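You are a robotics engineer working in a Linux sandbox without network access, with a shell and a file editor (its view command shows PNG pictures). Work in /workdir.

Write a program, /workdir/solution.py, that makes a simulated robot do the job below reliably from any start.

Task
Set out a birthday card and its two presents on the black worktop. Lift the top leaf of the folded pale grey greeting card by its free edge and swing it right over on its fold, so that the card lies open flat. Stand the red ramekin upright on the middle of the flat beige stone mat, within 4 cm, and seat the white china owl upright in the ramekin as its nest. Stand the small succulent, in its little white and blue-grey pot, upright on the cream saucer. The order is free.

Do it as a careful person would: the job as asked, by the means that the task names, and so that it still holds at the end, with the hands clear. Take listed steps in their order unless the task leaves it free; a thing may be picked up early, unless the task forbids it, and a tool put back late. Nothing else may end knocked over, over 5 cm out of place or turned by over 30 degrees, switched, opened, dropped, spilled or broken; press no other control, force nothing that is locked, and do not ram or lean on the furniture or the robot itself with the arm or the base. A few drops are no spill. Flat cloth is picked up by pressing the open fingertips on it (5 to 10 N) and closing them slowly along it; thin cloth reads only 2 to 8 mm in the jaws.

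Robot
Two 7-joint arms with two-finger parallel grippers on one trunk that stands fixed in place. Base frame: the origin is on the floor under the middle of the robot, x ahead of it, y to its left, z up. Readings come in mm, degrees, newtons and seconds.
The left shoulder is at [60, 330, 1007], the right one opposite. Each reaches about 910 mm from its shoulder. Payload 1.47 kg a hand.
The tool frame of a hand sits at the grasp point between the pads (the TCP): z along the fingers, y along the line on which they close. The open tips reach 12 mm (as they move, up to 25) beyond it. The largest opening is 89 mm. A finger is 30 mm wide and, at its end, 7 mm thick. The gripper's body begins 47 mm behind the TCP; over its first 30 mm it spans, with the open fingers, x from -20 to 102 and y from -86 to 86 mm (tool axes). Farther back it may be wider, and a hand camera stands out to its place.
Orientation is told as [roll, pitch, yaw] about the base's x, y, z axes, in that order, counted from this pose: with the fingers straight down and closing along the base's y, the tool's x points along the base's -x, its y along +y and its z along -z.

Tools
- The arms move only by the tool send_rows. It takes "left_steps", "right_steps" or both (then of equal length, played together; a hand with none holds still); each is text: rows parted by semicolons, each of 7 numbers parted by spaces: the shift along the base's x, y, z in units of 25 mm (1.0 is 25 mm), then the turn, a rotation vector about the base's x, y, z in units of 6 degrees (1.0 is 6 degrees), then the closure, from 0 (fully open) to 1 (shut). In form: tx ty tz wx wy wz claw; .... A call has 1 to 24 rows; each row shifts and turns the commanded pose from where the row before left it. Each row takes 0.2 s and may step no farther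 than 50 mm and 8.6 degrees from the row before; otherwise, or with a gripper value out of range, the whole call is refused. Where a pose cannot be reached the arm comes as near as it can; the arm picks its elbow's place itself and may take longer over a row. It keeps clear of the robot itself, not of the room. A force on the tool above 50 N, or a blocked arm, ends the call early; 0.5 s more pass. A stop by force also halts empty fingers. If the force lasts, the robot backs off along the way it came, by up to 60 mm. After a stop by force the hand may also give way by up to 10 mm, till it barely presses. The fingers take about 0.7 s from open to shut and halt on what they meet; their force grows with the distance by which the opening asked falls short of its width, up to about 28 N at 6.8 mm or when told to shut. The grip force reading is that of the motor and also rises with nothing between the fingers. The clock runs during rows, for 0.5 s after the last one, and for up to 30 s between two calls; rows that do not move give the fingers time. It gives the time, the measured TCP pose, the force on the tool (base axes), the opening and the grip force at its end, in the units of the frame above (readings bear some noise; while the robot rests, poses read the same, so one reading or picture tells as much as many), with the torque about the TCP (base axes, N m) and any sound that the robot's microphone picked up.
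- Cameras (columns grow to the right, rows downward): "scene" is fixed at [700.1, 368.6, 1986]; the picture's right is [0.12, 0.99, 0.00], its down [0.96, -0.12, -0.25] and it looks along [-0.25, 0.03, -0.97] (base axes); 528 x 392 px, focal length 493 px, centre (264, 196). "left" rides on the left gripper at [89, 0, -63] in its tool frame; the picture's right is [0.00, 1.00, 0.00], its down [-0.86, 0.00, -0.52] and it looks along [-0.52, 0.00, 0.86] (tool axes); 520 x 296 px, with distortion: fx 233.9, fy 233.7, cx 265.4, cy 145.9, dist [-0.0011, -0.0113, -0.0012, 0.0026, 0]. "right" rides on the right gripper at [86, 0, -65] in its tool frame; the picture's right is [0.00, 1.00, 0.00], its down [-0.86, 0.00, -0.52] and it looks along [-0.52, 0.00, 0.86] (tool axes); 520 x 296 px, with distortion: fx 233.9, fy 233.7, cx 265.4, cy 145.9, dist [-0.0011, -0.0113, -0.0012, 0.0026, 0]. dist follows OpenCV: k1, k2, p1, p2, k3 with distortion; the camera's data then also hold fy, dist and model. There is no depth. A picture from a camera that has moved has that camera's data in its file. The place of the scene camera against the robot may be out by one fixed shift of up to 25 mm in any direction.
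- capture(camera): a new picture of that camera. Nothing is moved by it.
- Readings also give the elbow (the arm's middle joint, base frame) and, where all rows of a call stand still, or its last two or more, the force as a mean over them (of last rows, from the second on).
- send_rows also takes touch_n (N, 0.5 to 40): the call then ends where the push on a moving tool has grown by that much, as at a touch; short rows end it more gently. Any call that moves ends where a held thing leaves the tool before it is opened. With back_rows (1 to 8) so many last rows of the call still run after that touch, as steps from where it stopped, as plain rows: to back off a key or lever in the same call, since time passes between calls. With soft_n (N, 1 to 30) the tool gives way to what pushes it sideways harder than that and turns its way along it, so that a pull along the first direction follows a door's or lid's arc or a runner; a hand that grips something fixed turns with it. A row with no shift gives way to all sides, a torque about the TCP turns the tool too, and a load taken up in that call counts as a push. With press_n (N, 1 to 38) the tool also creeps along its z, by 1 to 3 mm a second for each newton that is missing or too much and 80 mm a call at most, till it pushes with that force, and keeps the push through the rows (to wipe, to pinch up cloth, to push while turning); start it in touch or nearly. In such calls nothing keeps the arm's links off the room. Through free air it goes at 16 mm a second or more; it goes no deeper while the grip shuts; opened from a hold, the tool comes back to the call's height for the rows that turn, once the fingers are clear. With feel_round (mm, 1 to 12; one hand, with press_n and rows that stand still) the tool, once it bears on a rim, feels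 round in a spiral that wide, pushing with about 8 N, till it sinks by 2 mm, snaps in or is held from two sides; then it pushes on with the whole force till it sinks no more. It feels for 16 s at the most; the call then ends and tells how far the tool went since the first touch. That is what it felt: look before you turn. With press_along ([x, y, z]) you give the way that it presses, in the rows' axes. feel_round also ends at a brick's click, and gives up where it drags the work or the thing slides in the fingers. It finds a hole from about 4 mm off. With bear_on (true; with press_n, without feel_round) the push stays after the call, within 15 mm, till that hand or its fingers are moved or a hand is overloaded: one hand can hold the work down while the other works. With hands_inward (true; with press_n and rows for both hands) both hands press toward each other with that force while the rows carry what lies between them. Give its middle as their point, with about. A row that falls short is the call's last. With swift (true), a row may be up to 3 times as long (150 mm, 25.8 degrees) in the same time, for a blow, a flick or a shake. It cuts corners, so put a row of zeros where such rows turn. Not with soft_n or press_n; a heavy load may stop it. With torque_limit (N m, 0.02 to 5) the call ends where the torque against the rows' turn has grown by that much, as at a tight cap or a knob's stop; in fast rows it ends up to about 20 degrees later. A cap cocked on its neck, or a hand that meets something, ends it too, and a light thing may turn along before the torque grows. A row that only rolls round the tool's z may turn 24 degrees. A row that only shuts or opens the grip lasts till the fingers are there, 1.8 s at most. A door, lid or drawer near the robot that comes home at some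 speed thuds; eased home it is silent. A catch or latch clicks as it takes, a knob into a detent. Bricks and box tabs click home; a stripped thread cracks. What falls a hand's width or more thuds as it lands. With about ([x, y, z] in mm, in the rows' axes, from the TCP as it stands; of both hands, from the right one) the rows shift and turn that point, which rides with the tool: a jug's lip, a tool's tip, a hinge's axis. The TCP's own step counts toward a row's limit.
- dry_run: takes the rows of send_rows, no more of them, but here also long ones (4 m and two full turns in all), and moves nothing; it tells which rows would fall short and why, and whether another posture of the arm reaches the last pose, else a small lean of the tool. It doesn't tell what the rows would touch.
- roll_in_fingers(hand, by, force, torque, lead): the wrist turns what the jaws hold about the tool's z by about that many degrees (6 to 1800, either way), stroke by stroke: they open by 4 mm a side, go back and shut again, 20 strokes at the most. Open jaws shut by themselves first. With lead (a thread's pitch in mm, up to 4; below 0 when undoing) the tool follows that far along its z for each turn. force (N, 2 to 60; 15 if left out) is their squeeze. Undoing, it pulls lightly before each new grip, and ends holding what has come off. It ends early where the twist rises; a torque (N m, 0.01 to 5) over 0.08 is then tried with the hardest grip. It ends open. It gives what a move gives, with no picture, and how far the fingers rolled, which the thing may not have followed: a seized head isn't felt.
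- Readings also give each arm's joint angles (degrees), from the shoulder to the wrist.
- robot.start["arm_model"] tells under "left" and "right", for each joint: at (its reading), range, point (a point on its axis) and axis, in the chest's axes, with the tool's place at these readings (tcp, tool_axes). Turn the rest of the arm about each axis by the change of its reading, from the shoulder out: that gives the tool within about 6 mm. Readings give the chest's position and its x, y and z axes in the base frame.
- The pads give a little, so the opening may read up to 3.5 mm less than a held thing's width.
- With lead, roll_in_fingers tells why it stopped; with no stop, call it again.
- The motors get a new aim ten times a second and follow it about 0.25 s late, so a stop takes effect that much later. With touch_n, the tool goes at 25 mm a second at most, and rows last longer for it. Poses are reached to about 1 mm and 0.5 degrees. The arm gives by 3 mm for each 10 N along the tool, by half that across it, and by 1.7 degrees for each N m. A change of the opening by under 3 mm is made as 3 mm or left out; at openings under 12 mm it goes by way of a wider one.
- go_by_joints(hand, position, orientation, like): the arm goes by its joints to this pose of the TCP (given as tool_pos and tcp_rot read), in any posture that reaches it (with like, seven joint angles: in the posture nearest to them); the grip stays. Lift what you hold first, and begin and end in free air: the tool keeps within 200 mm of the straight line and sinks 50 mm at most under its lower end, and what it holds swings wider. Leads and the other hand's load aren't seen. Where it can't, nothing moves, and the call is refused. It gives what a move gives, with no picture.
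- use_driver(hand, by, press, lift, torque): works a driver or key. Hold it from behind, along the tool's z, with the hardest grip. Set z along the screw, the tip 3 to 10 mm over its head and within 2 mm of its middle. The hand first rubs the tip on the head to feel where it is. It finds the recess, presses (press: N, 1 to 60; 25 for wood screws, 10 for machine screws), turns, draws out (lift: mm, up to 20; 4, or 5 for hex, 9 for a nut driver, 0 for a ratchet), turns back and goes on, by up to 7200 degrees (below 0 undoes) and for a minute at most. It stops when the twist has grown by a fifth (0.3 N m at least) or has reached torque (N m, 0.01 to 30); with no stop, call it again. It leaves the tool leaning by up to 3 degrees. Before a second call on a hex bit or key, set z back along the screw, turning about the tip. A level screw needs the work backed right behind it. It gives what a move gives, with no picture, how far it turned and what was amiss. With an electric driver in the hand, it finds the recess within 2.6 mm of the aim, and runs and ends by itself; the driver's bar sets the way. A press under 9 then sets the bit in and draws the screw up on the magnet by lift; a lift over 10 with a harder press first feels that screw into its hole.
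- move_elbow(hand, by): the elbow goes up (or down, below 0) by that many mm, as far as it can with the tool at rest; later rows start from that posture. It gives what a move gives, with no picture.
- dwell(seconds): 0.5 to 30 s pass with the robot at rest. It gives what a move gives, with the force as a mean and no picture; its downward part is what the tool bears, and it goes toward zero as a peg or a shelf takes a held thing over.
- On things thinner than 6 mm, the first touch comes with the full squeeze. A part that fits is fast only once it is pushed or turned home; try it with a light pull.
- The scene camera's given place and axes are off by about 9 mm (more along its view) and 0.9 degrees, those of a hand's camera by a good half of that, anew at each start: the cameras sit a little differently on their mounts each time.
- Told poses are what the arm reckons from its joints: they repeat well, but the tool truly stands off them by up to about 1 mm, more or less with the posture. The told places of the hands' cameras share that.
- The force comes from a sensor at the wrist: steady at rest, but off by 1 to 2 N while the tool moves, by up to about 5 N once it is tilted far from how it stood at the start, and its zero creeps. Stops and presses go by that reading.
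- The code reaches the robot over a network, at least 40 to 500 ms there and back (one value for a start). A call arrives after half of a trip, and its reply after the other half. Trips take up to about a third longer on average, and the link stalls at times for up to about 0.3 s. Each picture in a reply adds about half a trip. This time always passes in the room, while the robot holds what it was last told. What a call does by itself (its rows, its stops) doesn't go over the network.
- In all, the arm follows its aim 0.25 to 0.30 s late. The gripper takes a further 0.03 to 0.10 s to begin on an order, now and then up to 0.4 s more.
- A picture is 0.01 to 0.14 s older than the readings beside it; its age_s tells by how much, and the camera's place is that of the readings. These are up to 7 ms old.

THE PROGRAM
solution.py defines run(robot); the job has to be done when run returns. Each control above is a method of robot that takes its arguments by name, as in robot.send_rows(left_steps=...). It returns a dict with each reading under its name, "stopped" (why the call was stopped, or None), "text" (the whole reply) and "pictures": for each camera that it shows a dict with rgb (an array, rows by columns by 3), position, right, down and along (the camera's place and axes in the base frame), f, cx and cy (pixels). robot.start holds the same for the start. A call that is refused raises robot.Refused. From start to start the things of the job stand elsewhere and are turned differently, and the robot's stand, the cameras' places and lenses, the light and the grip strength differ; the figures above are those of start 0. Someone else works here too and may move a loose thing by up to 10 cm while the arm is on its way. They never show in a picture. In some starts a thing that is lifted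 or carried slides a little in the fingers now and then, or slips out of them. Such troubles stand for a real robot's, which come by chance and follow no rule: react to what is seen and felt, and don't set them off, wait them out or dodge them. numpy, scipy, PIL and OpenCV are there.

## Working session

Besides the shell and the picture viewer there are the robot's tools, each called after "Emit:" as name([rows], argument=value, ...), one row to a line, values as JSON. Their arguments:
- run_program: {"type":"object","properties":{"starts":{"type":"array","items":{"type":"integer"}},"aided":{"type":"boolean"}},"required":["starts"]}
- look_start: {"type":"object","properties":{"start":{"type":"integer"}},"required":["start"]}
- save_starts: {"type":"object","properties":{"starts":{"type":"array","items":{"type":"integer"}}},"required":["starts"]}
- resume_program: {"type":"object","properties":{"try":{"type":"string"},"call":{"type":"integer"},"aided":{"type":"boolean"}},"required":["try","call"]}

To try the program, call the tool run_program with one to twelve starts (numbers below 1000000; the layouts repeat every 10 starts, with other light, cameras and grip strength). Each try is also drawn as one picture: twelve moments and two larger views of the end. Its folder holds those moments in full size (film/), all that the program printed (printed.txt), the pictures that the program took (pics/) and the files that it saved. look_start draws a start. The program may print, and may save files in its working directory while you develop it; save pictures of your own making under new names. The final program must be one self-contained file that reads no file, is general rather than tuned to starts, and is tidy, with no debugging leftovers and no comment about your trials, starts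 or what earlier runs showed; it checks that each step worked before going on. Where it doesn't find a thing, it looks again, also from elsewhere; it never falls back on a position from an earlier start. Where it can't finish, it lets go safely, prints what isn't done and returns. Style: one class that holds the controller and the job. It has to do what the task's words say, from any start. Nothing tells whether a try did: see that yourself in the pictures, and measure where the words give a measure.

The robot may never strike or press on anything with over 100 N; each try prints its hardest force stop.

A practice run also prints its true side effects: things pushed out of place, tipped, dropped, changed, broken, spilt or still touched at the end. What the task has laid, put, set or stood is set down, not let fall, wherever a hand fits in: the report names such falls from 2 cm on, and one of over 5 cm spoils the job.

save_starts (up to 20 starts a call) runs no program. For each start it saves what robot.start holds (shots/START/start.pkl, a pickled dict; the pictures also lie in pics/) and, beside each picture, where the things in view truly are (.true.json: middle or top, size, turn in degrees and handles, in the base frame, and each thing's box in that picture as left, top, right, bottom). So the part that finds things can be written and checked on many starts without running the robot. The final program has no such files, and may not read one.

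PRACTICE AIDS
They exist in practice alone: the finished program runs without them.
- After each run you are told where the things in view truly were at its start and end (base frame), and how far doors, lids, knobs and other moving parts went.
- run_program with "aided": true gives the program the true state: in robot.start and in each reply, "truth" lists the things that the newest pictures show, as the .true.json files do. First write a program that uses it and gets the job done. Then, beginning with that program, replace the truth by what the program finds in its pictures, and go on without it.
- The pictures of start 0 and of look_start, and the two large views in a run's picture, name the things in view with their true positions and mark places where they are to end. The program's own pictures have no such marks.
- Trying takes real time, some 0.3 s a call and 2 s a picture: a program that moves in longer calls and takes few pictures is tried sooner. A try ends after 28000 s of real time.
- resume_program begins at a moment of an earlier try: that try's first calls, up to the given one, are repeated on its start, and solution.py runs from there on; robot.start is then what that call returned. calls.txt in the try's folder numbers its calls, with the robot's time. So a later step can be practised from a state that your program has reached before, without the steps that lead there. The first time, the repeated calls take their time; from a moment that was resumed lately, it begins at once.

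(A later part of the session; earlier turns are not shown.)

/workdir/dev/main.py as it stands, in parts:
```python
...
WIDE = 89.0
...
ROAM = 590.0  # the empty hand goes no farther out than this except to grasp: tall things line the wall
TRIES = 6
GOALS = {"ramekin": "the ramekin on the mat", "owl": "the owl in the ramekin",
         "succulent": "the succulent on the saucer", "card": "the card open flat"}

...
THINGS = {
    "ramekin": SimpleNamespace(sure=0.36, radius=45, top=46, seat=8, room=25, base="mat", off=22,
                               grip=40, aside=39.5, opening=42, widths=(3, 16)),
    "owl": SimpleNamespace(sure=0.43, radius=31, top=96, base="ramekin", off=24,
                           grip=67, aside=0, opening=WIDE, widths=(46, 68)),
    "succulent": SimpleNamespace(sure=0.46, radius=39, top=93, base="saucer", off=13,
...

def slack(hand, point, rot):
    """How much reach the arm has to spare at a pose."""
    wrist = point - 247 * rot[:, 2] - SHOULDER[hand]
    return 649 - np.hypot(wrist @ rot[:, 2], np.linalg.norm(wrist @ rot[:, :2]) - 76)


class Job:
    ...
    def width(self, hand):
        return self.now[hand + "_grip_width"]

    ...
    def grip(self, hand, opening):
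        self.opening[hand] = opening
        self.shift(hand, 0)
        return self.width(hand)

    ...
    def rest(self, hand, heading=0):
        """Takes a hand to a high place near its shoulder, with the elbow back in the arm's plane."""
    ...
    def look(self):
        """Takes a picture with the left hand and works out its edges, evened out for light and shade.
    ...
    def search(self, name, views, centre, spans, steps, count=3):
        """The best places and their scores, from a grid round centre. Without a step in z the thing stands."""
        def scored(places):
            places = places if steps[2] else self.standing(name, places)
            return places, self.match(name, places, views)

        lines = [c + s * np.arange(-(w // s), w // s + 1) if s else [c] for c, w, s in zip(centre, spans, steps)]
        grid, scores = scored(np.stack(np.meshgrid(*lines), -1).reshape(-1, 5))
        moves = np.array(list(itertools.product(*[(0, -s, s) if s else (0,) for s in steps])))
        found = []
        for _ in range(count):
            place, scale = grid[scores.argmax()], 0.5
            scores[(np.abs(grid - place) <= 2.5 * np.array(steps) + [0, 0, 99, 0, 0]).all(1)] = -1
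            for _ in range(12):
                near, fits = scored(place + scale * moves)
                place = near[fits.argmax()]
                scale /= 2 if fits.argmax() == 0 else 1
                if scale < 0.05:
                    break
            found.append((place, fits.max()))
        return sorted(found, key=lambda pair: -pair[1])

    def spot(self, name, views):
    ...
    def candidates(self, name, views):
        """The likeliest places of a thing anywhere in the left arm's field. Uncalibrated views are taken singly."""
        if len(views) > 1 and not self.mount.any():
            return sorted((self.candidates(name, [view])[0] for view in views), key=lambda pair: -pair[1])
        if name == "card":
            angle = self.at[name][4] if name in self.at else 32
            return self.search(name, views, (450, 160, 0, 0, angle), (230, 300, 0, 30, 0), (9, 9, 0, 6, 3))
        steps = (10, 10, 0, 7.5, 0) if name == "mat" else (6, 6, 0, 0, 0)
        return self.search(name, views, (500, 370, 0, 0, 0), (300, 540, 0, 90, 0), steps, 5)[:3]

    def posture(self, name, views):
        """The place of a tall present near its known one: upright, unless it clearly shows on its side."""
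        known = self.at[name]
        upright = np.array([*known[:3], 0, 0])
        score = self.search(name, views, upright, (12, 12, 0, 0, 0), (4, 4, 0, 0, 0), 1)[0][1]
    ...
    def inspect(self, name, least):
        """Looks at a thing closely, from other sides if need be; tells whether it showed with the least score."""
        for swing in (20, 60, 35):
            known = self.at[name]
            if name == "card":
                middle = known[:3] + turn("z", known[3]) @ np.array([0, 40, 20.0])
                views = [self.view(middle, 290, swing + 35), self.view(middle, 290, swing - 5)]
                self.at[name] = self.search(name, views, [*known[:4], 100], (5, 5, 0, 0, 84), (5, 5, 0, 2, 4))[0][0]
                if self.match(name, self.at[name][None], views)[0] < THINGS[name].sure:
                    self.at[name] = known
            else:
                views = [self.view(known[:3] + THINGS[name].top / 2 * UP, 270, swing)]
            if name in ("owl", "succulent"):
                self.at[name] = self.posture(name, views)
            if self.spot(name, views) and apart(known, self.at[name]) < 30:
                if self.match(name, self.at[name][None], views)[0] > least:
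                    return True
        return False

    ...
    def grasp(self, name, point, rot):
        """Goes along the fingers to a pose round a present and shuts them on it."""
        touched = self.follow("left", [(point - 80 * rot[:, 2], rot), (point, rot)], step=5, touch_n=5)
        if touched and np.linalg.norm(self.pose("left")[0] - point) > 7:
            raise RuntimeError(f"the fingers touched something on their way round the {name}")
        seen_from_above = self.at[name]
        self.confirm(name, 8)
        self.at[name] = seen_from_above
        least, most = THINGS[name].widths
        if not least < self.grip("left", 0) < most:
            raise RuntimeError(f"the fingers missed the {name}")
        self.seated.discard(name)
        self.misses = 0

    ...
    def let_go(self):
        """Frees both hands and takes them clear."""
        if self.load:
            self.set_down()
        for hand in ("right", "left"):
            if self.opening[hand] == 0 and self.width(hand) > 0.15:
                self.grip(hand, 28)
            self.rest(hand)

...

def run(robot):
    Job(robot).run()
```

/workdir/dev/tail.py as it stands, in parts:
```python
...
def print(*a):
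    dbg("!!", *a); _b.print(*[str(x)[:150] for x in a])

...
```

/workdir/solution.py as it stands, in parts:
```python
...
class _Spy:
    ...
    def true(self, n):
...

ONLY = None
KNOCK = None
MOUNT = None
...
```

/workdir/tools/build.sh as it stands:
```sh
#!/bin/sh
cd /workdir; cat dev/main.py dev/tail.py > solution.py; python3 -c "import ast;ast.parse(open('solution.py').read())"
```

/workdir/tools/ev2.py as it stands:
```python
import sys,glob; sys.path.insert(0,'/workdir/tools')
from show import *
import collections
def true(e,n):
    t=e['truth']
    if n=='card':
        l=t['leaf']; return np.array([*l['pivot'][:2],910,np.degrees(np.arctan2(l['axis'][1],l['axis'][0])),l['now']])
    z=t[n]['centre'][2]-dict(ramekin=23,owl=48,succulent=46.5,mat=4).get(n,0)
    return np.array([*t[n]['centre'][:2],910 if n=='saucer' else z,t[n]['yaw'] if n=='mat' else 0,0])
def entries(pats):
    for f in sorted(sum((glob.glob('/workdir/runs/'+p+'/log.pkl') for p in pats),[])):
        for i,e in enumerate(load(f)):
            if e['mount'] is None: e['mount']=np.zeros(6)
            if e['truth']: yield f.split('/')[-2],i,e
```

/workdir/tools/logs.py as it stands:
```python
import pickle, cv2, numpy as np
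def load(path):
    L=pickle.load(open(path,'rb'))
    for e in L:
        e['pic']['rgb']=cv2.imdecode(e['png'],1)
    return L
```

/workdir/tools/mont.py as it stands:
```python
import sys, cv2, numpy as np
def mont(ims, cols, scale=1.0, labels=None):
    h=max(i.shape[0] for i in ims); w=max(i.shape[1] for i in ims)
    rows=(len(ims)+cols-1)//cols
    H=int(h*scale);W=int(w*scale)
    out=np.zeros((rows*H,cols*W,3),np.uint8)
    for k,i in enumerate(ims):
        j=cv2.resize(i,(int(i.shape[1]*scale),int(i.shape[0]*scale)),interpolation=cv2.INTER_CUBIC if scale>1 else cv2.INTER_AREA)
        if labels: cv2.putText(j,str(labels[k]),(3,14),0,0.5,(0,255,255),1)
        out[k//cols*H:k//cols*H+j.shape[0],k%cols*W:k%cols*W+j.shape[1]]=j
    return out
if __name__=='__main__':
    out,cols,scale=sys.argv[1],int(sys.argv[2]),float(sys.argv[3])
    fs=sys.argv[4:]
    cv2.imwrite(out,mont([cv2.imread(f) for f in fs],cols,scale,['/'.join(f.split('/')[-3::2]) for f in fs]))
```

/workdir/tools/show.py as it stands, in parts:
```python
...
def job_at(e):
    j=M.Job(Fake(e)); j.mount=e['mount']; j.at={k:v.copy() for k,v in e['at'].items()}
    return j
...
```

```bash
cd /workdir; sh tools/build.sh; sed -i "s/^KNOCK = None/KNOCK = ('owl', None)/; s/^ONLY = None/ONLY = ['ramekin', 'owl']/" solution.py; grep -n "^KNOCK\|^ONLY" solution.py
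```

```text
1061:ONLY = ['ramekin', 'owl']
1062:KNOCK = ('owl', None)
```

Emit:
run_program(starts=[131,132,135,136,137,139], aided=true)

```text
start 131: the program ran to its end; ended at 361 s after 210 calls; force stops 0; side effects: none; picture: runs/027_start131/film.png
truly, at the start (base frame, mm): greeting card back leaf middle [400.0, 145.0, 951.0], turned to 31.9 degrees (shut 0.0, open 180.0); ramekin middle [398.0, 358.0, 933.0], turned 103.0 degrees; stone plant mat middle [532.0, 660.0, 914.0], turned -159.0 degrees; white china owl middle [533.0, 457.0, 958.0], turned -88.0 degrees; ramekin top [398.0, 358.0, 918.0], turned 103.0 degrees; small succulent middle [544.0, 308.0, 956.0], turned -143.0 degrees; saucer top [617.0, -29.0, 916.0], turned 58.0 degrees; greeting card middle [400.0, 157.0, 910.0], turned 0.0 degrees; two-tone candle jar middle [777.0, 511.0, 965.0], turned -90.0 degrees; saucer middle [617.0, -29.0, 920.0], turned 58.0 degrees
truly, at the end (base frame, mm): greeting card back leaf middle [400.0, 145.0, 951.0], turned to 31.9 degrees (shut 0.0, open 180.0); ramekin middle [532.0, 660.0, 941.0], turned 124.0 degrees; stone plant mat middle [532.0, 660.0, 914.0], turned -159.0 degrees; white china owl middle [532.0, 659.0, 974.0], turned 132.0 degrees; ramekin top [532.0, 660.0, 926.0], turned 124.0 degrees; small succulent middle [544.0, 303.0, 956.0], turned -143.0 degrees; saucer top [617.0, -29.0, 916.0], turned 58.0 degrees; scone middle [688.0, -368.0, 985.0]; greeting card middle [400.0, 157.0, 910.0], turned 0.0 degrees; scone middle [729.0, -396.0, 1024.0]; rear left hob knob middle [360.0, -325.0, 862.0], turned to 0.0 degrees (shut 0.0, open -270.0); scone middle [743.0, -433.0, 1064.0]; rear right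 hob knob middle [360.0, -395.0, 862.0], turned to 0.0 degrees (shut 0.0, open -270.0); front left hob knob middle [360.0, -255.0, 862.0], turned to 0.0 degrees (shut 0.0, open -270.0); front right hob knob middle [360.0, -465.0, 862.0], turned to 0.0 degrees (shut 0.0, open -270.0); scone middle [728.0, -436.0, 985.0]
truly, parts that move: greeting card back leaf turns from 0 (shut) to 180 (open) degrees: 31.9 at the start, 31.9 to 31.9 on the way, 31.9 at the end; rear left hob knob turns from 0 (shut) to -270 (open) degrees: 0 at the start, 0 to 0 on the way, 0 at the end; rear right hob knob turns from 0 (shut) to -270 (open) degrees: 0 at the start, 0 to 0 on the way, 0 at the end; front left hob knob turns from 0 (shut) to -270 (open) degrees: 0 at the start, 0 to 0 on the way, 0 at the end; front right hob knob turns from 0 (shut) to -270 (open) degrees: 0 at the start, 0 to 0 on the way, 0 at the end; left unit top drawer slides from 0 (shut) to 420 (open) mm: 0 at the start, 0 to 0 on the way, 0 at the end
Trouble: the owl lies on its side
All done.

start 132: the program ran to its end; ended at 371 s after 203 calls; force stops 0; side effects: none; picture: runs/027_start132/film.png
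truly, at the start (base frame, mm): greeting card back leaf middle [400.0, 145.0, 951.0], turned to 31.9 degrees (shut 0.0, open 180.0); ramekin middle [476.0, 407.0, 933.0], turned -150.0 degrees; stone plant mat middle [552.0, 748.0, 914.0], turned 148.0 degrees; white china owl middle [613.0, 456.0, 958.0], turned -79.0 degrees; ramekin top [476.0, 407.0, 918.0], turned -150.0 degrees; small succulent middle [636.0, 343.0, 956.0], turned -139.0 degrees; saucer top [649.0, 63.0, 916.0], turned 18.0 degrees; greeting card middle [400.0, 157.0, 910.0], turned 0.0 degrees; front left hob knob middle [360.0, -255.0, 862.0], turned to 0.0 degrees (shut 0.0, open -270.0); saucer middle [649.0, 63.0, 920.0], turned 18.0 degrees
truly, at the end (base frame, mm): greeting card back leaf middle [400.0, 145.0, 951.0], turned to 31.9 degrees (shut 0.0, open 180.0); ramekin middle [554.0, 749.0, 941.0], turned -45.0 degrees; stone plant mat middle [552.0, 748.0, 914.0], turned 148.0 degrees; white china owl middle [554.0, 749.0, 974.0], turned 10.0 degrees; ramekin top [554.0, 749.0, 926.0], turned -45.0 degrees; small succulent middle [636.0, 343.0, 956.0], turned -139.0 degrees; saucer top [649.0, 63.0, 916.0], turned 18.0 degrees; scone middle [688.0, -368.0, 985.0]; greeting card middle [400.0, 157.0, 910.0], turned 0.0 degrees; scone middle [729.0, -396.0, 1024.0]; rear left hob knob middle [360.0, -325.0, 862.0], turned to 0.0 degrees (shut 0.0, open -270.0); scone middle [743.0, -433.0, 1064.0]; rear right hob knob middle [360.0, -395.0, 862.0], turned to 0.0 degrees (shut 0.0, open -270.0); front left hob knob middle [360.0, -255.0, 862.0], turned to 0.0 degrees (shut 0.0, open -270.0); front right hob knob middle [360.0, -465.0, 862.0], turned to 0.0 degrees (shut 0.0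, open -270.0); scone middle [728.0, -436.0, 985.0]
truly, parts that move: greeting card back leaf turns from 0 (shut) to 180 (open) degrees: 31.9 at the start, 31.9 to 31.9 on the way, 31.9 at the end; front left hob knob turns from 0 (shut) to -270 (open) degrees: 0 at the start, 0 to 0 on the way, 0 at the end; rear left hob knob turns from 0 (shut) to -270 (open) degrees: 0 at the start, 0 to 0 on the way, 0 at the end; rear right hob knob turns from 0 (shut) to -270 (open) degrees: 0 at the start, 0 to 0 on the way, 0 at the end; front right hob knob turns from 0 (shut) to -270 (open) degrees: 0 at the start, 0 to 0 on the way, 0 at the end; left unit top drawer slides from 0 (shut) to 420 (open) mm: 0 at the start, 0 to 0 on the way, 0 at the end; star lamp button slides from 0 (shut) to 4 (open) mm: -0 at the start, -0 to -0 on the way, -0 at the end
All done.

start 135: the program ran to its end; ended at 432 s after 274 calls; force stops 0; side effects: none; picture: runs/027_start135/film.png
truly, at the start (base frame, mm): greeting card back leaf middle [400.0, 245.0, 951.0], turned to 31.9 degrees (shut 0.0, open 180.0); ramekin middle [426.0, 489.0, 933.0], turned -63.0 degrees; stone plant mat middle [341.0, 723.0, 914.0], turned 77.0 degrees; white china owl middle [616.0, 523.0, 958.0], turned -104.0 degrees; ramekin top [426.0, 489.0, 918.0], turned -63.0 degrees; small succulent middle [669.0, 416.0, 956.0], turned -179.0 degrees; saucer top [657.0, 211.0, 916.0], turned -172.0 degrees; greeting card middle [400.0, 257.0, 910.0], turned 0.0 degrees; front left hob knob middle [360.0, -155.0, 862.0], turned to 0.0 degrees (shut 0.0, open -270.0); saucer middle [657.0, 211.0, 920.0], turned -172.0 degrees; rear left hob knob middle [360.0, -225.0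, 862.0], turned to 0.0 degrees (shut 0.0, open -270.0); rear right hob knob middle [360.0, -295.0, 862.0], turned to 0.0 degrees (shut 0.0, open -270.0); grey butter dish cover middle [765.0, -158.0, 1010.0], turned -88.0 degrees
truly, at the end (base frame, mm): greeting card back leaf middle [400.0, 245.0, 951.0], turned to 31.9 degrees (shut 0.0, open 180.0); ramekin middle [341.0, 722.0, 941.0], turned -62.0 degrees; stone plant mat middle [341.0, 723.0, 914.0], turned 77.0 degrees; white china owl middle [339.0, 721.0, 974.0], turned 178.0 degrees; small succulent middle [670.0, 415.0, 956.0], turned -178.0 degrees; saucer top [657.0, 211.0, 916.0], turned -172.0 degrees; greeting card middle [400.0, 257.0, 910.0], turned 0.0 degrees; scone middle [743.0, -333.0, 1064.0]; scone middle [688.0, -268.0, 985.0]; scone middle [729.0, -296.0, 1024.0]; rear right hob knob middle [360.0, -295.0, 862.0], turned to 0.0 degrees (shut 0.0, open -270.0); front right hob knob middle [360.0, -365.0, 862.0], turned to 0.0 degrees (shut 0.0, open -270.0); scone middle [728.0, -336.0, 985.0]; rear left hob knob middle [360.0, -225.0, 862.0], turned to 0.0 degrees (shut 0.0, open -270.0); scone middle [754.0, -374.0, 1024.0]; top left oven knob middle [360.0, -455.0, 862.0], turned to 0.0 degrees (shut 0.0, open 270.0)
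truly, parts that move: greeting card back leaf turns from 0 (shut) to 180 (open) degrees: 31.9 at the start, 31.9 to 31.9 on the way, 31.9 at the end; front left hob knob turns from 0 (shut) to -270 (open) degrees: 0 at the start, 0 to 0 on the way, 0 at the end; rear left hob knob turns from 0 (shut) to -270 (open) degrees: 0 at the start, 0 to 0 on the way, 0 at the end; rear right hob knob turns from 0 (shut) to -270 (open) degrees: 0 at the start, 0 to 0 on the way, 0 at the end; front right hob knob turns from 0 (shut) to -270 (open) degrees: 0 at the start, 0 to 0 on the way, 0 at the end; top left oven knob turns from 0 (shut) to 270 (open) degrees: 0 at the start, 0 to 0 on the way, 0 at the end; star lamp button slides from 0 (shut) to 4 (open) mm: -0 at the start, -0 to -0 on the way, -0 at the end; left unit top drawer slides from 0 (shut) to 420 (open) mm: 0 at the start, 0 to 0 on the way, 0 at the end
Trouble: the owl can't be found
Trouble: the owl is no longer where it was
All done.

start 136: the program ran to its end; ended at 358 s after 206 calls; force stops 0; side effects: owl tipped; picture: runs/027_start136/film.png
truly, at the start (base frame, mm): greeting card back leaf middle [450.0, 195.0, 951.0], turned to 31.9 degrees (shut 0.0, open 180.0); ramekin middle [433.0, 464.0, 933.0], turned -164.0 degrees; stone plant mat middle [342.0, 651.0, 914.0], turned -159.0 degrees; white china owl middle [558.0, 452.0, 958.0], turned 159.0 degrees; ramekin top [433.0, 464.0, 918.0], turned -164.0 degrees; small succulent middle [704.0, 395.0, 956.0], turned 90.0 degrees; saucer top [661.0, 237.0, 916.0], turned 34.0 degrees; greeting card middle [450.0, 207.0, 910.0], turned 0.0 degrees; front left hob knob middle [410.0, -205.0, 862.0], turned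 to 0.0 degrees (shut 0.0, open -270.0)
truly, at the end (base frame, mm): greeting card back leaf middle [450.0, 195.0, 951.0], turned to 31.9 degrees (shut 0.0, open 180.0); ramekin middle [341.0, 648.0, 941.0], turned -163.0 degrees; stone plant mat middle [342.0, 651.0, 914.0], turned -159.0 degrees; white china owl middle [557.0, 287.0, 940.0], turned -64.0 degrees; ramekin top [341.0, 648.0, 926.0], turned -163.0 degrees; small succulent middle [704.0, 395.0, 956.0], turned 90.0 degrees; saucer top [661.0, 237.0, 916.0], turned 34.0 degrees; greeting card middle [450.0, 207.0, 910.0], turned 0.0 degrees; rear right hob knob middle [410.0, -345.0, 862.0], turned to 0.0 degrees (shut 0.0, open -270.0); rear left hob knob middle [410.0, -275.0, 862.0], turned to 0.0 degrees (shut 0.0, open -270.0); front right hob knob middle [410.0, -415.0, 862.0], turned to 0.0 degrees (shut 0.0, open -270.0); front left hob knob middle [410.0, -205.0, 862.0], turned to 0.0 degrees (shut 0.0, open -270.0); scone middle [738.0, -318.0, 985.0]; saucer middle [661.0, 237.0, 920.0], turned 34.0 degrees; top left oven knob middle [410.0, -505.0, 862.0], turned to 0.0 degrees (shut 0.0, open 270.0); scone middle [793.0, -383.0, 1064.0]
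truly, parts that move: greeting card back leaf turns from 0 (shut) to 180 (open) degrees: 31.9 at the start, 31.9 to 31.9 on the way, 31.9 at the end; front left hob knob turns from 0 (shut) to -270 (open) degrees: 0 at the start, 0 to 0 on the way, 0 at the end; rear right hob knob turns from 0 (shut) to -270 (open) degrees: 0 at the start, 0 to 0 on the way, 0 at the end; rear left hob knob turns from 0 (shut) to -270 (open) degrees: 0 at the start, 0 to 0 on the way, 0 at the end; front right hob knob turns from 0 (shut) to -270 (open) degrees: 0 at the start, 0 to 0 on the way, 0 at the end; top left oven knob turns from 0 (shut) to 270 (open) degrees: 0 at the start, 0 to 0 on the way, 0 at the end; bottom left oven knob turns from 0 (shut) to 270 (open) degrees: 0 at the start, 0 to 0 on the way, 0 at the end; left unit top drawer slides from 0 (shut) to 420 (open) mm: 0 at the start, 0 to 0 on the way, 0 at the end
Trouble: the fingers missed the owl
Trouble: the fingers missed the owl
Trouble: the fingers missed the owl
Trouble: the owl is no longer where it was
Trouble: the fingers missed the owl
Trouble: the fingers missed the owl
Not done: the owl in the ramekin

start 137: the program ran to its end; ended at 249 s after 145 calls; force stops 0; side effects: none; picture: runs/027_start137/film.png
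truly, at the start (base frame, mm): greeting card back leaf middle [450.0, 145.0, 951.0], turned to 31.9 degrees (shut 0.0, open 180.0); ramekin middle [474.0, 419.0, 933.0], turned -47.0 degrees; stone plant mat middle [479.0, 677.0, 914.0], turned -150.0 degrees; white china owl middle [633.0, 412.0, 958.0], turned -78.0 degrees; ramekin top [474.0, 419.0, 918.0], turned -47.0 degrees; small succulent middle [720.0, 246.0, 956.0], turned -108.0 degrees; saucer top [643.0, 27.0, 916.0], turned 62.0 degrees; greeting card middle [450.0, 157.0, 910.0], turned 0.0 degrees; saucer middle [643.0, 27.0, 920.0], turned 62.0 degrees; front left hob knob middle [410.0, -255.0, 862.0], turned to 0.0 degrees (shut 0.0, open -270.0); left unit top drawer middle [605.0, 192.0, 764.0], slid to 0.0 (shut 0.0, open 420.0)
truly, at the end (base frame, mm): ramekin middle [479.0, 676.0, 941.0], turned -35.0 degrees; stone plant mat middle [479.0, 677.0, 914.0], turned -150.0 degrees; white china owl middle [477.0, 677.0, 974.0], turned -110.0 degrees; ramekin top [479.0, 676.0, 926.0], turned -35.0 degrees; small succulent middle [720.0, 246.0, 956.0], turned -108.0 degrees; saucer top [643.0, 27.0, 916.0], turned 62.0 degrees; greeting card middle [450.0, 157.0, 910.0], turned 0.0 degrees; rear left hob knob middle [410.0, -325.0, 862.0], turned to 0.0 degrees (shut 0.0, open -270.0); rear right hob knob middle [410.0, -395.0, 862.0], turned to 0.0 degrees (shut 0.0, open -270.0); front left hob knob middle [410.0, -255.0, 862.0], turned to 0.0 degrees (shut 0.0, open -270.0); front right hob knob middle [410.0, -465.0, 862.0], turned to 0.0 degrees (shut 0.0, open -270.0); scone middle [738.0, -368.0, 985.0]; scone middle [779.0, -396.0, 1024.0]; scone middle [793.0, -433.0, 1064.0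]; top left oven knob middle [410.0, -555.0, 862.0], turned to 0.0 degrees (shut 0.0, open 270.0); scone middle [778.0, -436.0, 985.0]
truly, parts that move: greeting card back leaf turns from 0 (shut) to 180 (open) degrees: 31.9 at the start, 31.9 to 31.9 on the way, 31.9 at the end; front left hob knob turns from 0 (shut) to -270 (open) degrees: 0 at the start, 0 to 0 on the way, 0 at the end; left unit top drawer slides from 0 (shut) to 420 (open) mm: 0 at the start, 0 to 0 on the way, 0 at the end; rear left hob knob turns from 0 (shut) to -270 (open) degrees: 0 at the start, 0 to 0 on the way, 0 at the end; front right hob knob turns from 0 (shut) to -270 (open) degrees: 0 at the start, 0 to 0 on the way, 0 at the end; rear right hob knob turns from 0 (shut) to -270 (open) degrees: 0 at the start, 0 to 0 on the way, 0 at the end; top left oven knob turns from 0 (shut) to 270 (open) degrees: 0 at the start, 0 to 0 on the way, 0 at the end; star lamp button slides from 0 (shut) to 4 (open) mm: -0 at the start, -0 to -0 on the way, -0 at the end
All done.

start 139: the program ran to its end; ended at 247 s after 141 calls; force stops 0; side effects: none; picture: runs/027_start139/film.png
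truly, at the start (base frame, mm): greeting card back leaf middle [400.0, 195.0, 951.0], turned to 31.9 degrees (shut 0.0, open 180.0); ramekin middle [355.0, 439.0, 933.0], turned -84.0 degrees; stone plant mat middle [294.0, 657.0, 914.0], turned -134.0 degrees; white china owl middle [613.0, 461.0, 958.0], turned 170.0 degrees; ramekin top [355.0, 439.0, 918.0], turned -84.0 degrees; small succulent middle [572.0, 194.0, 956.0], turned -89.0 degrees; saucer top [533.0, 12.0, 916.0], turned -98.0 degrees; greeting card middle [400.0, 207.0, 910.0], turned 0.0 degrees; saucer middle [533.0, 12.0, 920.0], turned -98.0 degrees; front left hob knob middle [360.0, -205.0, 862.0], turned to 0.0 degrees (shut 0.0, open -270.0); rear left hob knob middle [360.0, -275.0, 862.0], turned to 0.0 degrees (shut 0.0, open -270.0)
truly, at the end (base frame, mm): greeting card back leaf middle [400.0, 195.0, 951.0], turned to 31.9 degrees (shut 0.0, open 180.0); ramekin middle [294.0, 655.0, 941.0], turned -79.0 degrees; stone plant mat middle [294.0, 657.0, 914.0], turned -134.0 degrees; white china owl middle [292.0, 656.0, 974.0], turned 130.0 degrees; small succulent middle [572.0, 194.0, 956.0], turned -89.0 degrees; saucer top [533.0, 12.0, 916.0], turned -98.0 degrees; greeting card middle [400.0, 207.0, 910.0], turned 0.0 degrees; scone middle [688.0, -318.0, 985.0]; scone middle [743.0, -383.0, 1064.0]; scone middle [729.0, -346.0, 1024.0]; rear right hob knob middle [360.0, -345.0, 862.0], turned to 0.0 degrees (shut 0.0, open -270.0); rear left hob knob middle [360.0, -275.0, 862.0], turned to 0.0 degrees (shut 0.0, open -270.0); front right hob knob middle [360.0, -415.0, 862.0], turned to 0.0 degrees (shut 0.0, open -270.0); scone middle [728.0, -386.0, 985.0]; front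 left hob knob middle [360.0, -205.0, 862.0], turned to 0.0 degrees (shut 0.0, open -270.0); scone middle [754.0, -424.0, 1024.0]
truly, parts that move: greeting card back leaf turns from 0 (shut) to 180 (open) degrees: 31.9 at the start, 31.9 to 31.9 on the way, 31.9 at the end; front left hob knob turns from 0 (shut) to -270 (open) degrees: 0 at the start, 0 to 0 on the way, 0 at the end; rear left hob knob turns from 0 (shut) to -270 (open) degrees: 0 at the start, 0 to 0 on the way, 0 at the end; rear right hob knob turns from 0 (shut) to -270 (open) degrees: 0 at the start, 0 to 0 on the way, 0 at the end; front right hob knob turns from 0 (shut) to -270 (open) degrees: 0 at the start, 0 to 0 on the way, 0 at the end; left unit top drawer slides from 0 (shut) to 420 (open) mm: 0 at the start, 0 to 0 on the way, 0 at the end
All done.
```

```bash
cd /workdir; for s in 131 135 136; do echo == $s; grep "!! MOVED\|Trouble\|posture\|righting\|lower\|cand owl" runs/027_start$s/dbg.txt | cut -c1-210 | sed "s/'name': 'white china owl', //; s/'size.*'tilt'/tilt/" | head -16; done
```

```text
== 131
    cand owl [([533.0, 458.0], 0.69), ([809.0, 410.0], 0.41), ([524.0, 310.0], 0.3)] err [0.  0.8 0. ]
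!! MOVED owl [533.0, 457.0, 958.0] -88.0 -> [594.0, 400.0, 940.0] -176.0 t 80.9 tcp [538.9, 433.2, 1003.2]
!! MOVED owl [594.0, 400.0, 940.0] -176.0 -> [630.0, 401.0, 940.0] -160.0 t 83.6 tcp [539.0, 433.3, 1003.2]
    cand owl [([809.0, 410.0], 0.38), ([548.0, 293.0], 0.31), ([524.0, 307.0], 0.3)] err [179.    9.1  18. ] !! BIG
    cand owl [([632.0, 421.0], 0.34), ([394.0, 370.0], 0.31), ([544.0, 294.0], 0.27)] err [ 2.4 20.4 18. ] !! BIG
    posture owl [629.3 400.4 910.  -91.9  90. ] 0.65 true {'centre': [630.0, 401.0, 940.0], tilt: 93, 'foot_top_z': [902.0, 978.0]}
    lower ramekin 1.3 err [-1.2 -0.1 -0.7] F [0.4, 0.1, -1.8] w 7.5 tilt 4
    posture owl [629.6 399.9 910.  -90.9  90. ] 0.67 true {'centre': [630.0, 401.0, 940.0], tilt: 93, 'foot_top_z': [902.0, 978.0]}
righting owl [629.6 400.1 910.  -91.4  90. ] [([629.0, 381.0, 950.0], [15.0, 0.0, -91.0]), ([567.0, 435.0, 950.0], [0.0, 0.0, -137.0])] [19, 19, 15, 10, 4, 0, 0, 0, 0] 2.7s
    lower owl 2.0 err [-2.2  0.7 20. ] !! BIG F [0.6, 0.2, 0.1] w 56.3 tilt 94
    posture owl [ 577.2  451.1  910.  -134.1   90. ] 0.64 true {'centre': [579.0, 452.0, 940.0], tilt: 93, 'foot_top_z': [906.0, 974.0]}
!! Trouble: the owl lies on its side
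    posture owl [ 577.   451.   910.  -134.1   90. ] 0.64 true {'centre': [579.0, 452.0, 940.0], tilt: 93, 'foot_top_z': [906.0, 974.0]}
righting owl [ 576.8  451.2  910.  -134.6   90. ] [([563.0, 438.0, 950.0], [19.0, 38.0, -122.0]), ([573.0, 459.0, 977.0], [0.0, -50.0, -47.0])] [5, 0, 0, 0, 0, 0, 0, 0, 0] 3.9s
    lower owl 3.9 err [-2.5 -0.   2.9] F [0.4, 0.1, 0.3] w 56.0 tilt 3
    lower owl -0.1 err [ 0.8 -0.1 -0.1] F [0.8, 0.0, 0.0] w 56.0 tilt 0
== 135
    cand owl [([616.0, 522.0], 0.71), ([616.0, 522.0], 0.71), ([420.0, 478.0], 0.3)] err [-0.5 -0.8  0. ]
!! MOVED owl [616.0, 523.0, 958.0] -104.0 -> [500.0, 455.0, 940.0] -171.0 t 75.8 tcp [624.3, 499.3, 1004.7]
    cand owl [([753.0, 614.0], 0.29), ([680.0, 404.0], 0.29), ([648.0, 411.0], 0.28)] err [252.8 158.8  18. ] !! BIG
    cand owl [([648.0, 410.0], 0.3), ([677.0, 421.0], 0.28), ([678.0, 403.0], 0.28)] err [148.1 -44.5  18. ] !! BIG
    cand owl [([756.0, 620.0], 0.35), ([755.0, 611.0], 0.31), ([683.0, 407.0], 0.3)] err [255.8 165.5  18. ] !! BIG
!! Trouble: the owl can't be found
    lower ramekin 5.1 err [-1.6 -0.3  3.1] F [0.5, -0.3, -1.0] w 7.8 tilt 3
    cand owl [([680.0, 403.0], 0.29), ([752.0, 611.0], 0.29), ([355.0, 724.0], 0.29)] err [187. -52.  18.] !! BIG
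    cand owl [([648.0, 411.0], 0.3), ([680.0, 408.0], 0.29), ([492.0, 471.0], 0.28)] err [155.1 -44.1  18. ] !! BIG
    posture owl [491.2 452.  910.  -89.1  90. ] 0.65 true {'centre': [493.0, 455.0, 940.0], tilt: 93, 'foot_top_z': [894.0, 986.0]}
righting owl [491.2 452.  910.  -89.4  90. ] [([491.0, 433.0, 944.0], [0.0, 40.0, -89.0]), ([490.0, 455.0, 977.0], [-0.0, -50.0, -74.0])] [0, 0, 0, 0, 0, 0, 0, 0, 0] 4.9s
    lower owl 3.5 err [-0.9  3.4  3.5] F [-0.2, 1.0, 0.6] w 56.4 tilt 1
!! MOVED owl [492.0, 449.0, 958.0] 142.0 -> [444.0, 388.0, 958.0] 138.0 t 368.5 tcp [491.4, 449.9, 976.6]
!! Trouble: the owl is no longer where it was
    lower owl -0.2 err [-0.2 -0.3 -0.2] F [0.4, 0.3, 0.5] w 56.4 tilt 0
== 136
    cand owl [([558.0, 459.0], 0.6), ([378.0, 524.0], 0.36), ([802.0, 564.0], 0.33)] err [0.5 7.2 0. ] !! BIG
!! MOVED owl [558.0, 452.0, 958.0] 159.0 -> [539.0, 336.0, 940.0] -70.0 t 81.2 tcp [536.5, 444.3, 1004.2]
!! MOVED owl [539.0, 336.0, 940.0] -70.0 -> [557.0, 287.0, 940.0] -64.0 t 83.9 tcp [536.7, 444.7, 1004.4]
    cand owl [([384.0, 522.0], 0.37), ([682.0, 401.0], 0.34), ([803.0, 562.0], 0.33)] err [-172.9  235.2   18. ] !! BIG
    lower ramekin 0.9 err [-2.5  0.1 -1.1] F [0.2, 0.3, -1.2] w 8.0 tilt 3
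!! Trouble: the fingers missed the owl
!! Trouble: the fingers missed the owl
!! Trouble: the fingers missed the owl
!! Trouble: the owl is no longer where it was
!! Trouble: the fingers missed the owl
!! Trouble: the fingers missed the owl
```

```bash
cd /workdir; sed -n '/cand owl \[(\[384/,+6p' runs/027_start136/dbg.txt | cut -c1-130; sed -n '/^grasp owl/,+7p' runs/027_start136/dbg.txt | head -8 | cut -c1-130; grep "spot owl seen" runs/027_start136/dbg.txt | awk '{printf "%s ", $4}'; python3 tools/show.py runs/027_start136 $(grep -B1 "spot owl seen" runs/027_start136/dbg.txt | grep -o '^#[0-9]*' | tr -d '#' | head -6)
```

```text
    cand owl [([384.0, 522.0], 0.37), ([682.0, 401.0], 0.34), ([803.0, 562.0], 0.33)] err [-172.9  235.2   18. ] !! BIG
#24 t=108.9 view<inspect<find<attempt [ 360.   518.1 1140.6] j3 -9.5
    spot owl seen 0.38 0.39 err [-170.2  230.9   18. ] !! BIG  0.2s
#25 t=112.1 view<inspect<find<attempt [ 366.2  530.7 1140.5] j3 -15.2
    spot owl seen 0.44 0.44 err [-167.2  242.9   18. ] !! BIG !! JUMP 0.3s
    spot card seen 0.62 0.62 err [2.9 4.6 0.  0.8 0.4]  0.1s
#26 t=116.1 view<inspect<find<put [ 319.   641.6 1095.8] j3 -19.0
grasp owl (0, 0) [ 20.2 178.6  -1.3] [ 16.6 169.5  -1.4]
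#45 t=187.6 confirm<pick<put<attempt [ 332.9  641.  1098.3] j3 -23.1
    spot owl seen 0.23 0.26 err [-224.2  353.4   34. ] !! BIG  0.1s
#46 t=193.4 confirm<grasp<pick<put [332.9 639.9 993.1] j3 -26.8
    spot owl seen 0.17 0.17 err [-224.2  353.4   34. ] !! BIG  0.2s
!! Trouble: the fingers missed the owl
#47 t=203.9 survey<overview<overview<attempt [ 355.4  254.9 1286.5] j3 8.7
#48 t=207.0 survey<overview<overview<attempt [ 340.4  443.1 1287.1] j3 -6.9
0.67 0.65 0.55 0.26 0.38 0.44 0.01 0.14 0.2 0.52 0.4 0.35 0.23 0.17 0.23 0.36 0.13 0.19 0.24 0.38 0.22 0.02 0.24 0.34 0.1 0.23 0.36 0.23 0.14 0.24 0.35 0.14 0.16 0.25 
```

View /workdir/view/a.png

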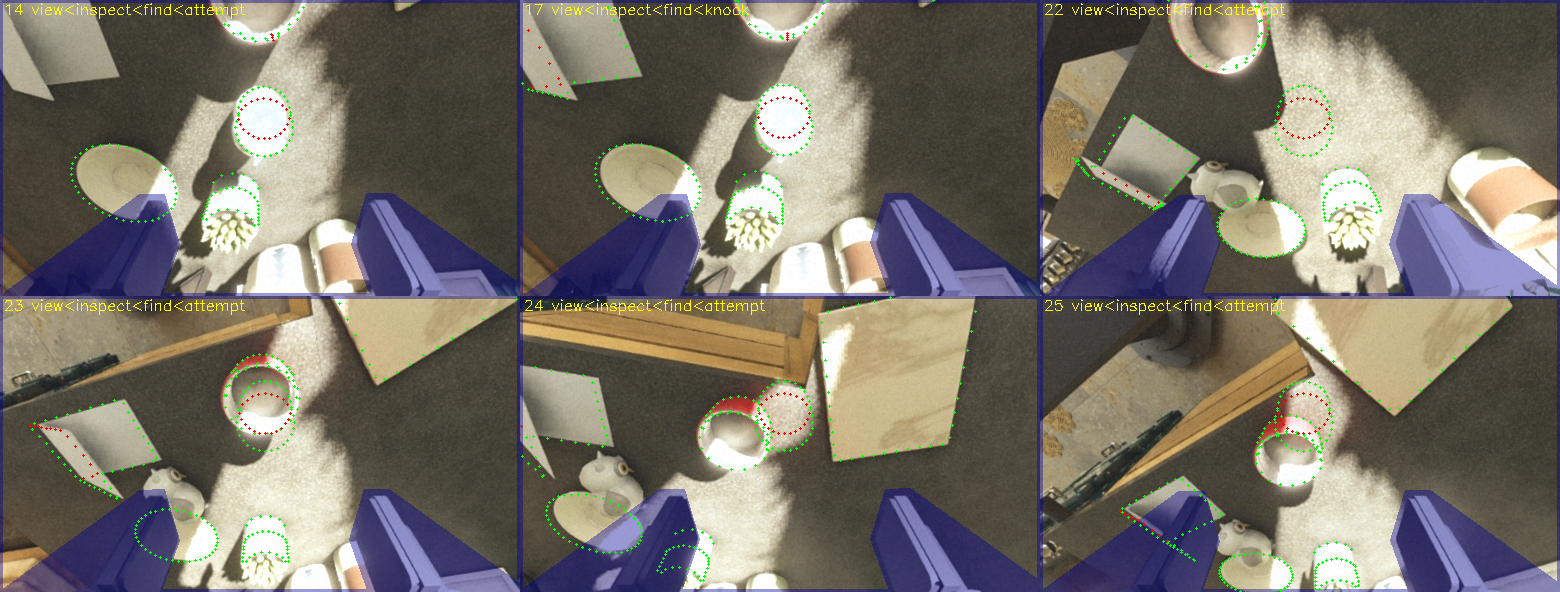

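```bash
cd /workdir; cat > tools/ev4.py <<'E'
import sys,time; sys.path.insert(0,'/workdir/tools')
from ev2 import *
np.set_printoptions(suppress=True,precision=0,linewidth=200)
for run in sorted(glob.glob('runs/027_*'))+['runs/021_start81','runs/021_start86','runs/021_start87']:
    L=load(run+'/log.pkl')
    idx=[i for i,e in enumerate(L) if e['tag'].startswith('survey') and any(e['truth'].get(n,{}).get('tilt',0)>60 for n in ('owl','succulent'))]
    if len(idx)<3: continue
    n='owl' if L[idx[2]]['truth']['owl']['tilt']>60 else 'succulent'
    idx=[i for i in idx if not L[i-1]['tag'].startswith('survey')][:1]
    if not idx: continue
    i=idx[0]; V=[job_at(L[k]).look() for k in (i,i+1,i+2)]; j=job_at(L[i+2]); t=L[i+2]['truth'][n]['centre']
    for st,sa,c in ((10,30,12),(8,20,8)):
        t0=time.process_time(); r=j.search(n,V,(500,370,0,0,90),(300,540,0,180,0),(st,st,0,sa,0),c)
        print(run[-7:],n,t[:2],st,[(p[:2].round().tolist(),round(float(s),2)) for p,s in r[:4]],'%.0fs'%(time.process_time()-t0))
E
python3 tools/ev4.py
```

```text
tart131 owl [630.0, 401.0] 10 [([629.0, 400.0], 0.72), ([629.0, 405.0], 0.53), ([606.0, 16.0], 0.43), ([606.0, 16.0], 0.43)] 8s
tart131 owl [630.0, 401.0] 8 [([628.0, 400.0], 0.72), ([629.0, 406.0], 0.53), ([606.0, 16.0], 0.43), ([606.0, 16.0], 0.43)] 20s
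tart132 owl [587.0, 527.0] 10 [([584.0, 528.0], 0.73), ([586.0, 522.0], 0.55), ([656.0, 88.0], 0.42), ([656.0, 93.0], 0.42)] 9s
tart132 owl [587.0, 527.0] 8 [([584.0, 528.0], 0.73), ([586.0, 523.0], 0.55), ([657.0, 88.0], 0.42), ([656.0, 94.0], 0.42)] 20s
tart135 owl [500.0, 455.0] 10 [([498.0, 451.0], 0.6), ([501.0, 456.0], 0.48), ([281.0, 301.0], 0.37), ([281.0, 292.0], 0.36)] 9s
tart135 owl [500.0, 455.0] 8 [([498.0, 452.0], 0.6), ([500.0, 456.0], 0.48), ([636.0, -122.0], 0.39), ([260.0, 298.0], 0.36)] 19s
tart136 owl [557.0, 287.0] 10 [([554.0, 292.0], 0.49), ([810.0, 572.0], 0.46), ([559.0, 296.0], 0.42), ([795.0, 206.0], 0.41)] 8s
tart136 owl [557.0, 287.0] 8 [([554.0, 292.0], 0.49), ([810.0, 572.0], 0.46), ([560.0, 296.0], 0.42), ([795.0, 206.0], 0.41)] 17s
tart137 owl [574.0, 450.0] 10 [([576.0, 451.0], 0.62), ([581.0, 446.0], 0.46), ([657.0, 48.0], 0.44), ([656.0, 56.0], 0.43)] 8s
tart137 owl [574.0, 450.0] 8 [([576.0, 450.0], 0.62), ([582.0, 446.0], 0.46), ([656.0, 48.0], 0.44), ([656.0, 56.0], 0.43)] 20s
tart139 owl [569.0, 523.0] 10 [([565.0, 523.0], 0.7), ([568.0, 519.0], 0.57), ([649.0, -166.0], 0.41), ([663.0, -144.0], 0.41)] 8s
tart139 owl [569.0, 523.0] 8 [([565.0, 524.0], 0.7), ([568.0, 518.0], 0.56), ([648.0, -166.0], 0.41), ([663.0, -144.0], 0.41)] 15s
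start81 owl [496.0, 393.0] 10 [([496.0, 391.0], 0.6), ([631.0, -11.0], 0.47), ([502.0, 396.0], 0.47), ([632.0, -4.0], 0.46)] 7s
start81 owl [496.0, 393.0] 8 [([496.0, 391.0], 0.6), ([631.0, -12.0], 0.47), ([502.0, 396.0], 0.47), ([632.0, -5.0], 0.46)] 16s
start86 owl [570.0, 521.0] 10 [([569.0, 523.0], 0.73), ([569.0, 517.0], 0.6), ([215.0, 760.0], 0.45), ([215.0, 760.0], 0.45)] 7s
start86 owl [570.0, 521.0] 8 [([569.0, 524.0], 0.73), ([568.0, 516.0], 0.6), ([215.0, 760.0], 0.45), ([215.0, 760.0], 0.45)] 15s
start87 owl [592.0, 347.0] 10 [([587.0, 346.0], 0.73), ([589.0, 351.0], 0.61), ([648.0, 52.0], 0.45), ([648.0, 58.0], 0.45)] 7s
start87 owl [592.0, 347.0] 8 [([587.0, 346.0], 0.73), ([590.0, 351.0], 0.61), ([648.0, 52.0], 0.45), ([648.0, 58.0], 0.45)] 16s
```

```bash
cd /workdir; python3 - <<'E'
p='/workdir/dev/main.py'; s=open(p).read()
def rep(a,b):
    global s
    assert s.count(a)==1,(s.count(a),a)
    s=s.replace(a,b)
rep('''TRIES = 6
''','''TRIES = 6
TALL = "owl", "succulent"
''')
rep('''        steps = (10, 10, 0, 7.5, 0) if name == "mat" else (6, 6, 0, 0, 0)
        return self.search(name, views, (500, 370, 0, 0, 0), (300, 540, 0, 90, 0), steps, 5)[:3]
''','''        steps = (10, 10, 0, 7.5, 0) if name == "mat" else (6, 6, 0, 0, 0)
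        found = self.search(name, views, (500, 370, 0, 0, 0), (300, 540, 0, 90, 0), steps, 5)[:3]
        if name in TALL and found[0][1] < THINGS[name].sure + 0.1:
            fallen = self.search(name, views, (500, 370, 0, 0, 90), (300, 540, 0, 180, 0), (10, 10, 0, 30, 0), 12)
            found += [(place, score - 0.1) for place, score in fallen[:1]]
        return ranked(found)
''')
rep('''            return sorted((self.candidates(name, [view])[0] for view in views), key=lambda pair: -pair[1])
''','''            return ranked(self.candidates(name, [view])[0] for view in views)
''')
rep('''        return sorted(found, key=lambda pair: -pair[1])
''','''        return ranked(found)
''')
rep('''def slack(hand, point, rot):''','''def ranked(scored_places):
    return sorted(scored_places, key=lambda pair: -pair[1])


def slack(hand, point, rot):''')
rep('''if name in ("owl", "succulent"):''','''if name in TALL:''')
rep('''        if not least < self.grip("left", 0) < most:
''','''        if not least < self.grip("left", 0) < most:
            del self.at[name]
''')
rep('''                self.grip(hand, 28)
            self.rest(hand)''','''                self.grip(hand, min(self.width(hand) + 28, WIDE))
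            self.rest(hand)''')
open(p,'w').write(s)
E
sh tools/build.sh; sed -i "s/^KNOCK = None/KNOCK = ('owl', None)/; s/^ONLY = None/ONLY = ['ramekin', 'owl']/" solution.py
python3 - <<'E'
p='/workdir/solution.py'; s=open(p).read()
s=s.replace("def run(robot):\n    if ONLY:","def run(robot):\n    global KNOCK, ONLY\n    if abs(robot.start['truth'][1]['centre'][0] - 433) > 2: KNOCK, ONLY = ('succulent', None), ['succulent']\n    if ONLY:")
open(p,'w').write(s)
E
python3 -c "
import pickle; s=pickle.load(open('/workdir/shots/6/start.pkl','rb')); print([ (t['name'],t.get('centre')) for t in (s.get('truth') or [])][:3]); import json; print([(t['name'],t.get('centre')) for t in (lambda d: d if isinstance(d,list) else list(d.values())[0])(json.load(open('/workdir/shots/6/pics/000_scene.true.json')))][:3])"
```

```text
[]Traceback (most recent call last):
  File "<string>", line 2, in <module>
    import pickle; s=pickle.load(open('/workdir/shots/6/start.pkl','rb')); print([ (t['name'],t.get('centre')) for t in (s.get('truth') or [])][:3]); import json; print([(t['name'],t.get('centre')) for t in (lambda d: d if isinstance(d,list) else list(d.values())[0])(json.load(open('/workdir/shots/6/pics/000_scene.true.json')))][:3])
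                                                                                                                                                                                                               ~~~~~~~~~~~~~~~~~~~~~~~~~~~~~~~~~~~~~~~~~~~~~~~~~~~~~~~~~~~~^^^^^^^^^^^^^^^^^^^^^^^^^^^^^^^^^^^^^^^^^^^^^^^^^^^^^^^^^^^^^^
TypeError: 'float' object is not iterable
```

```bash
cd /workdir; sh tools/build.sh; sed -i "s/^KNOCK = None/KNOCK = ('owl', None)/; s/^ONLY = None/ONLY = ['ramekin', 'owl']/" solution.py; grep -n "^KNOCK\|^ONLY" solution.py
```

```text
1071:ONLY = ['ramekin', 'owl']
1072:KNOCK = ('owl', None)
```

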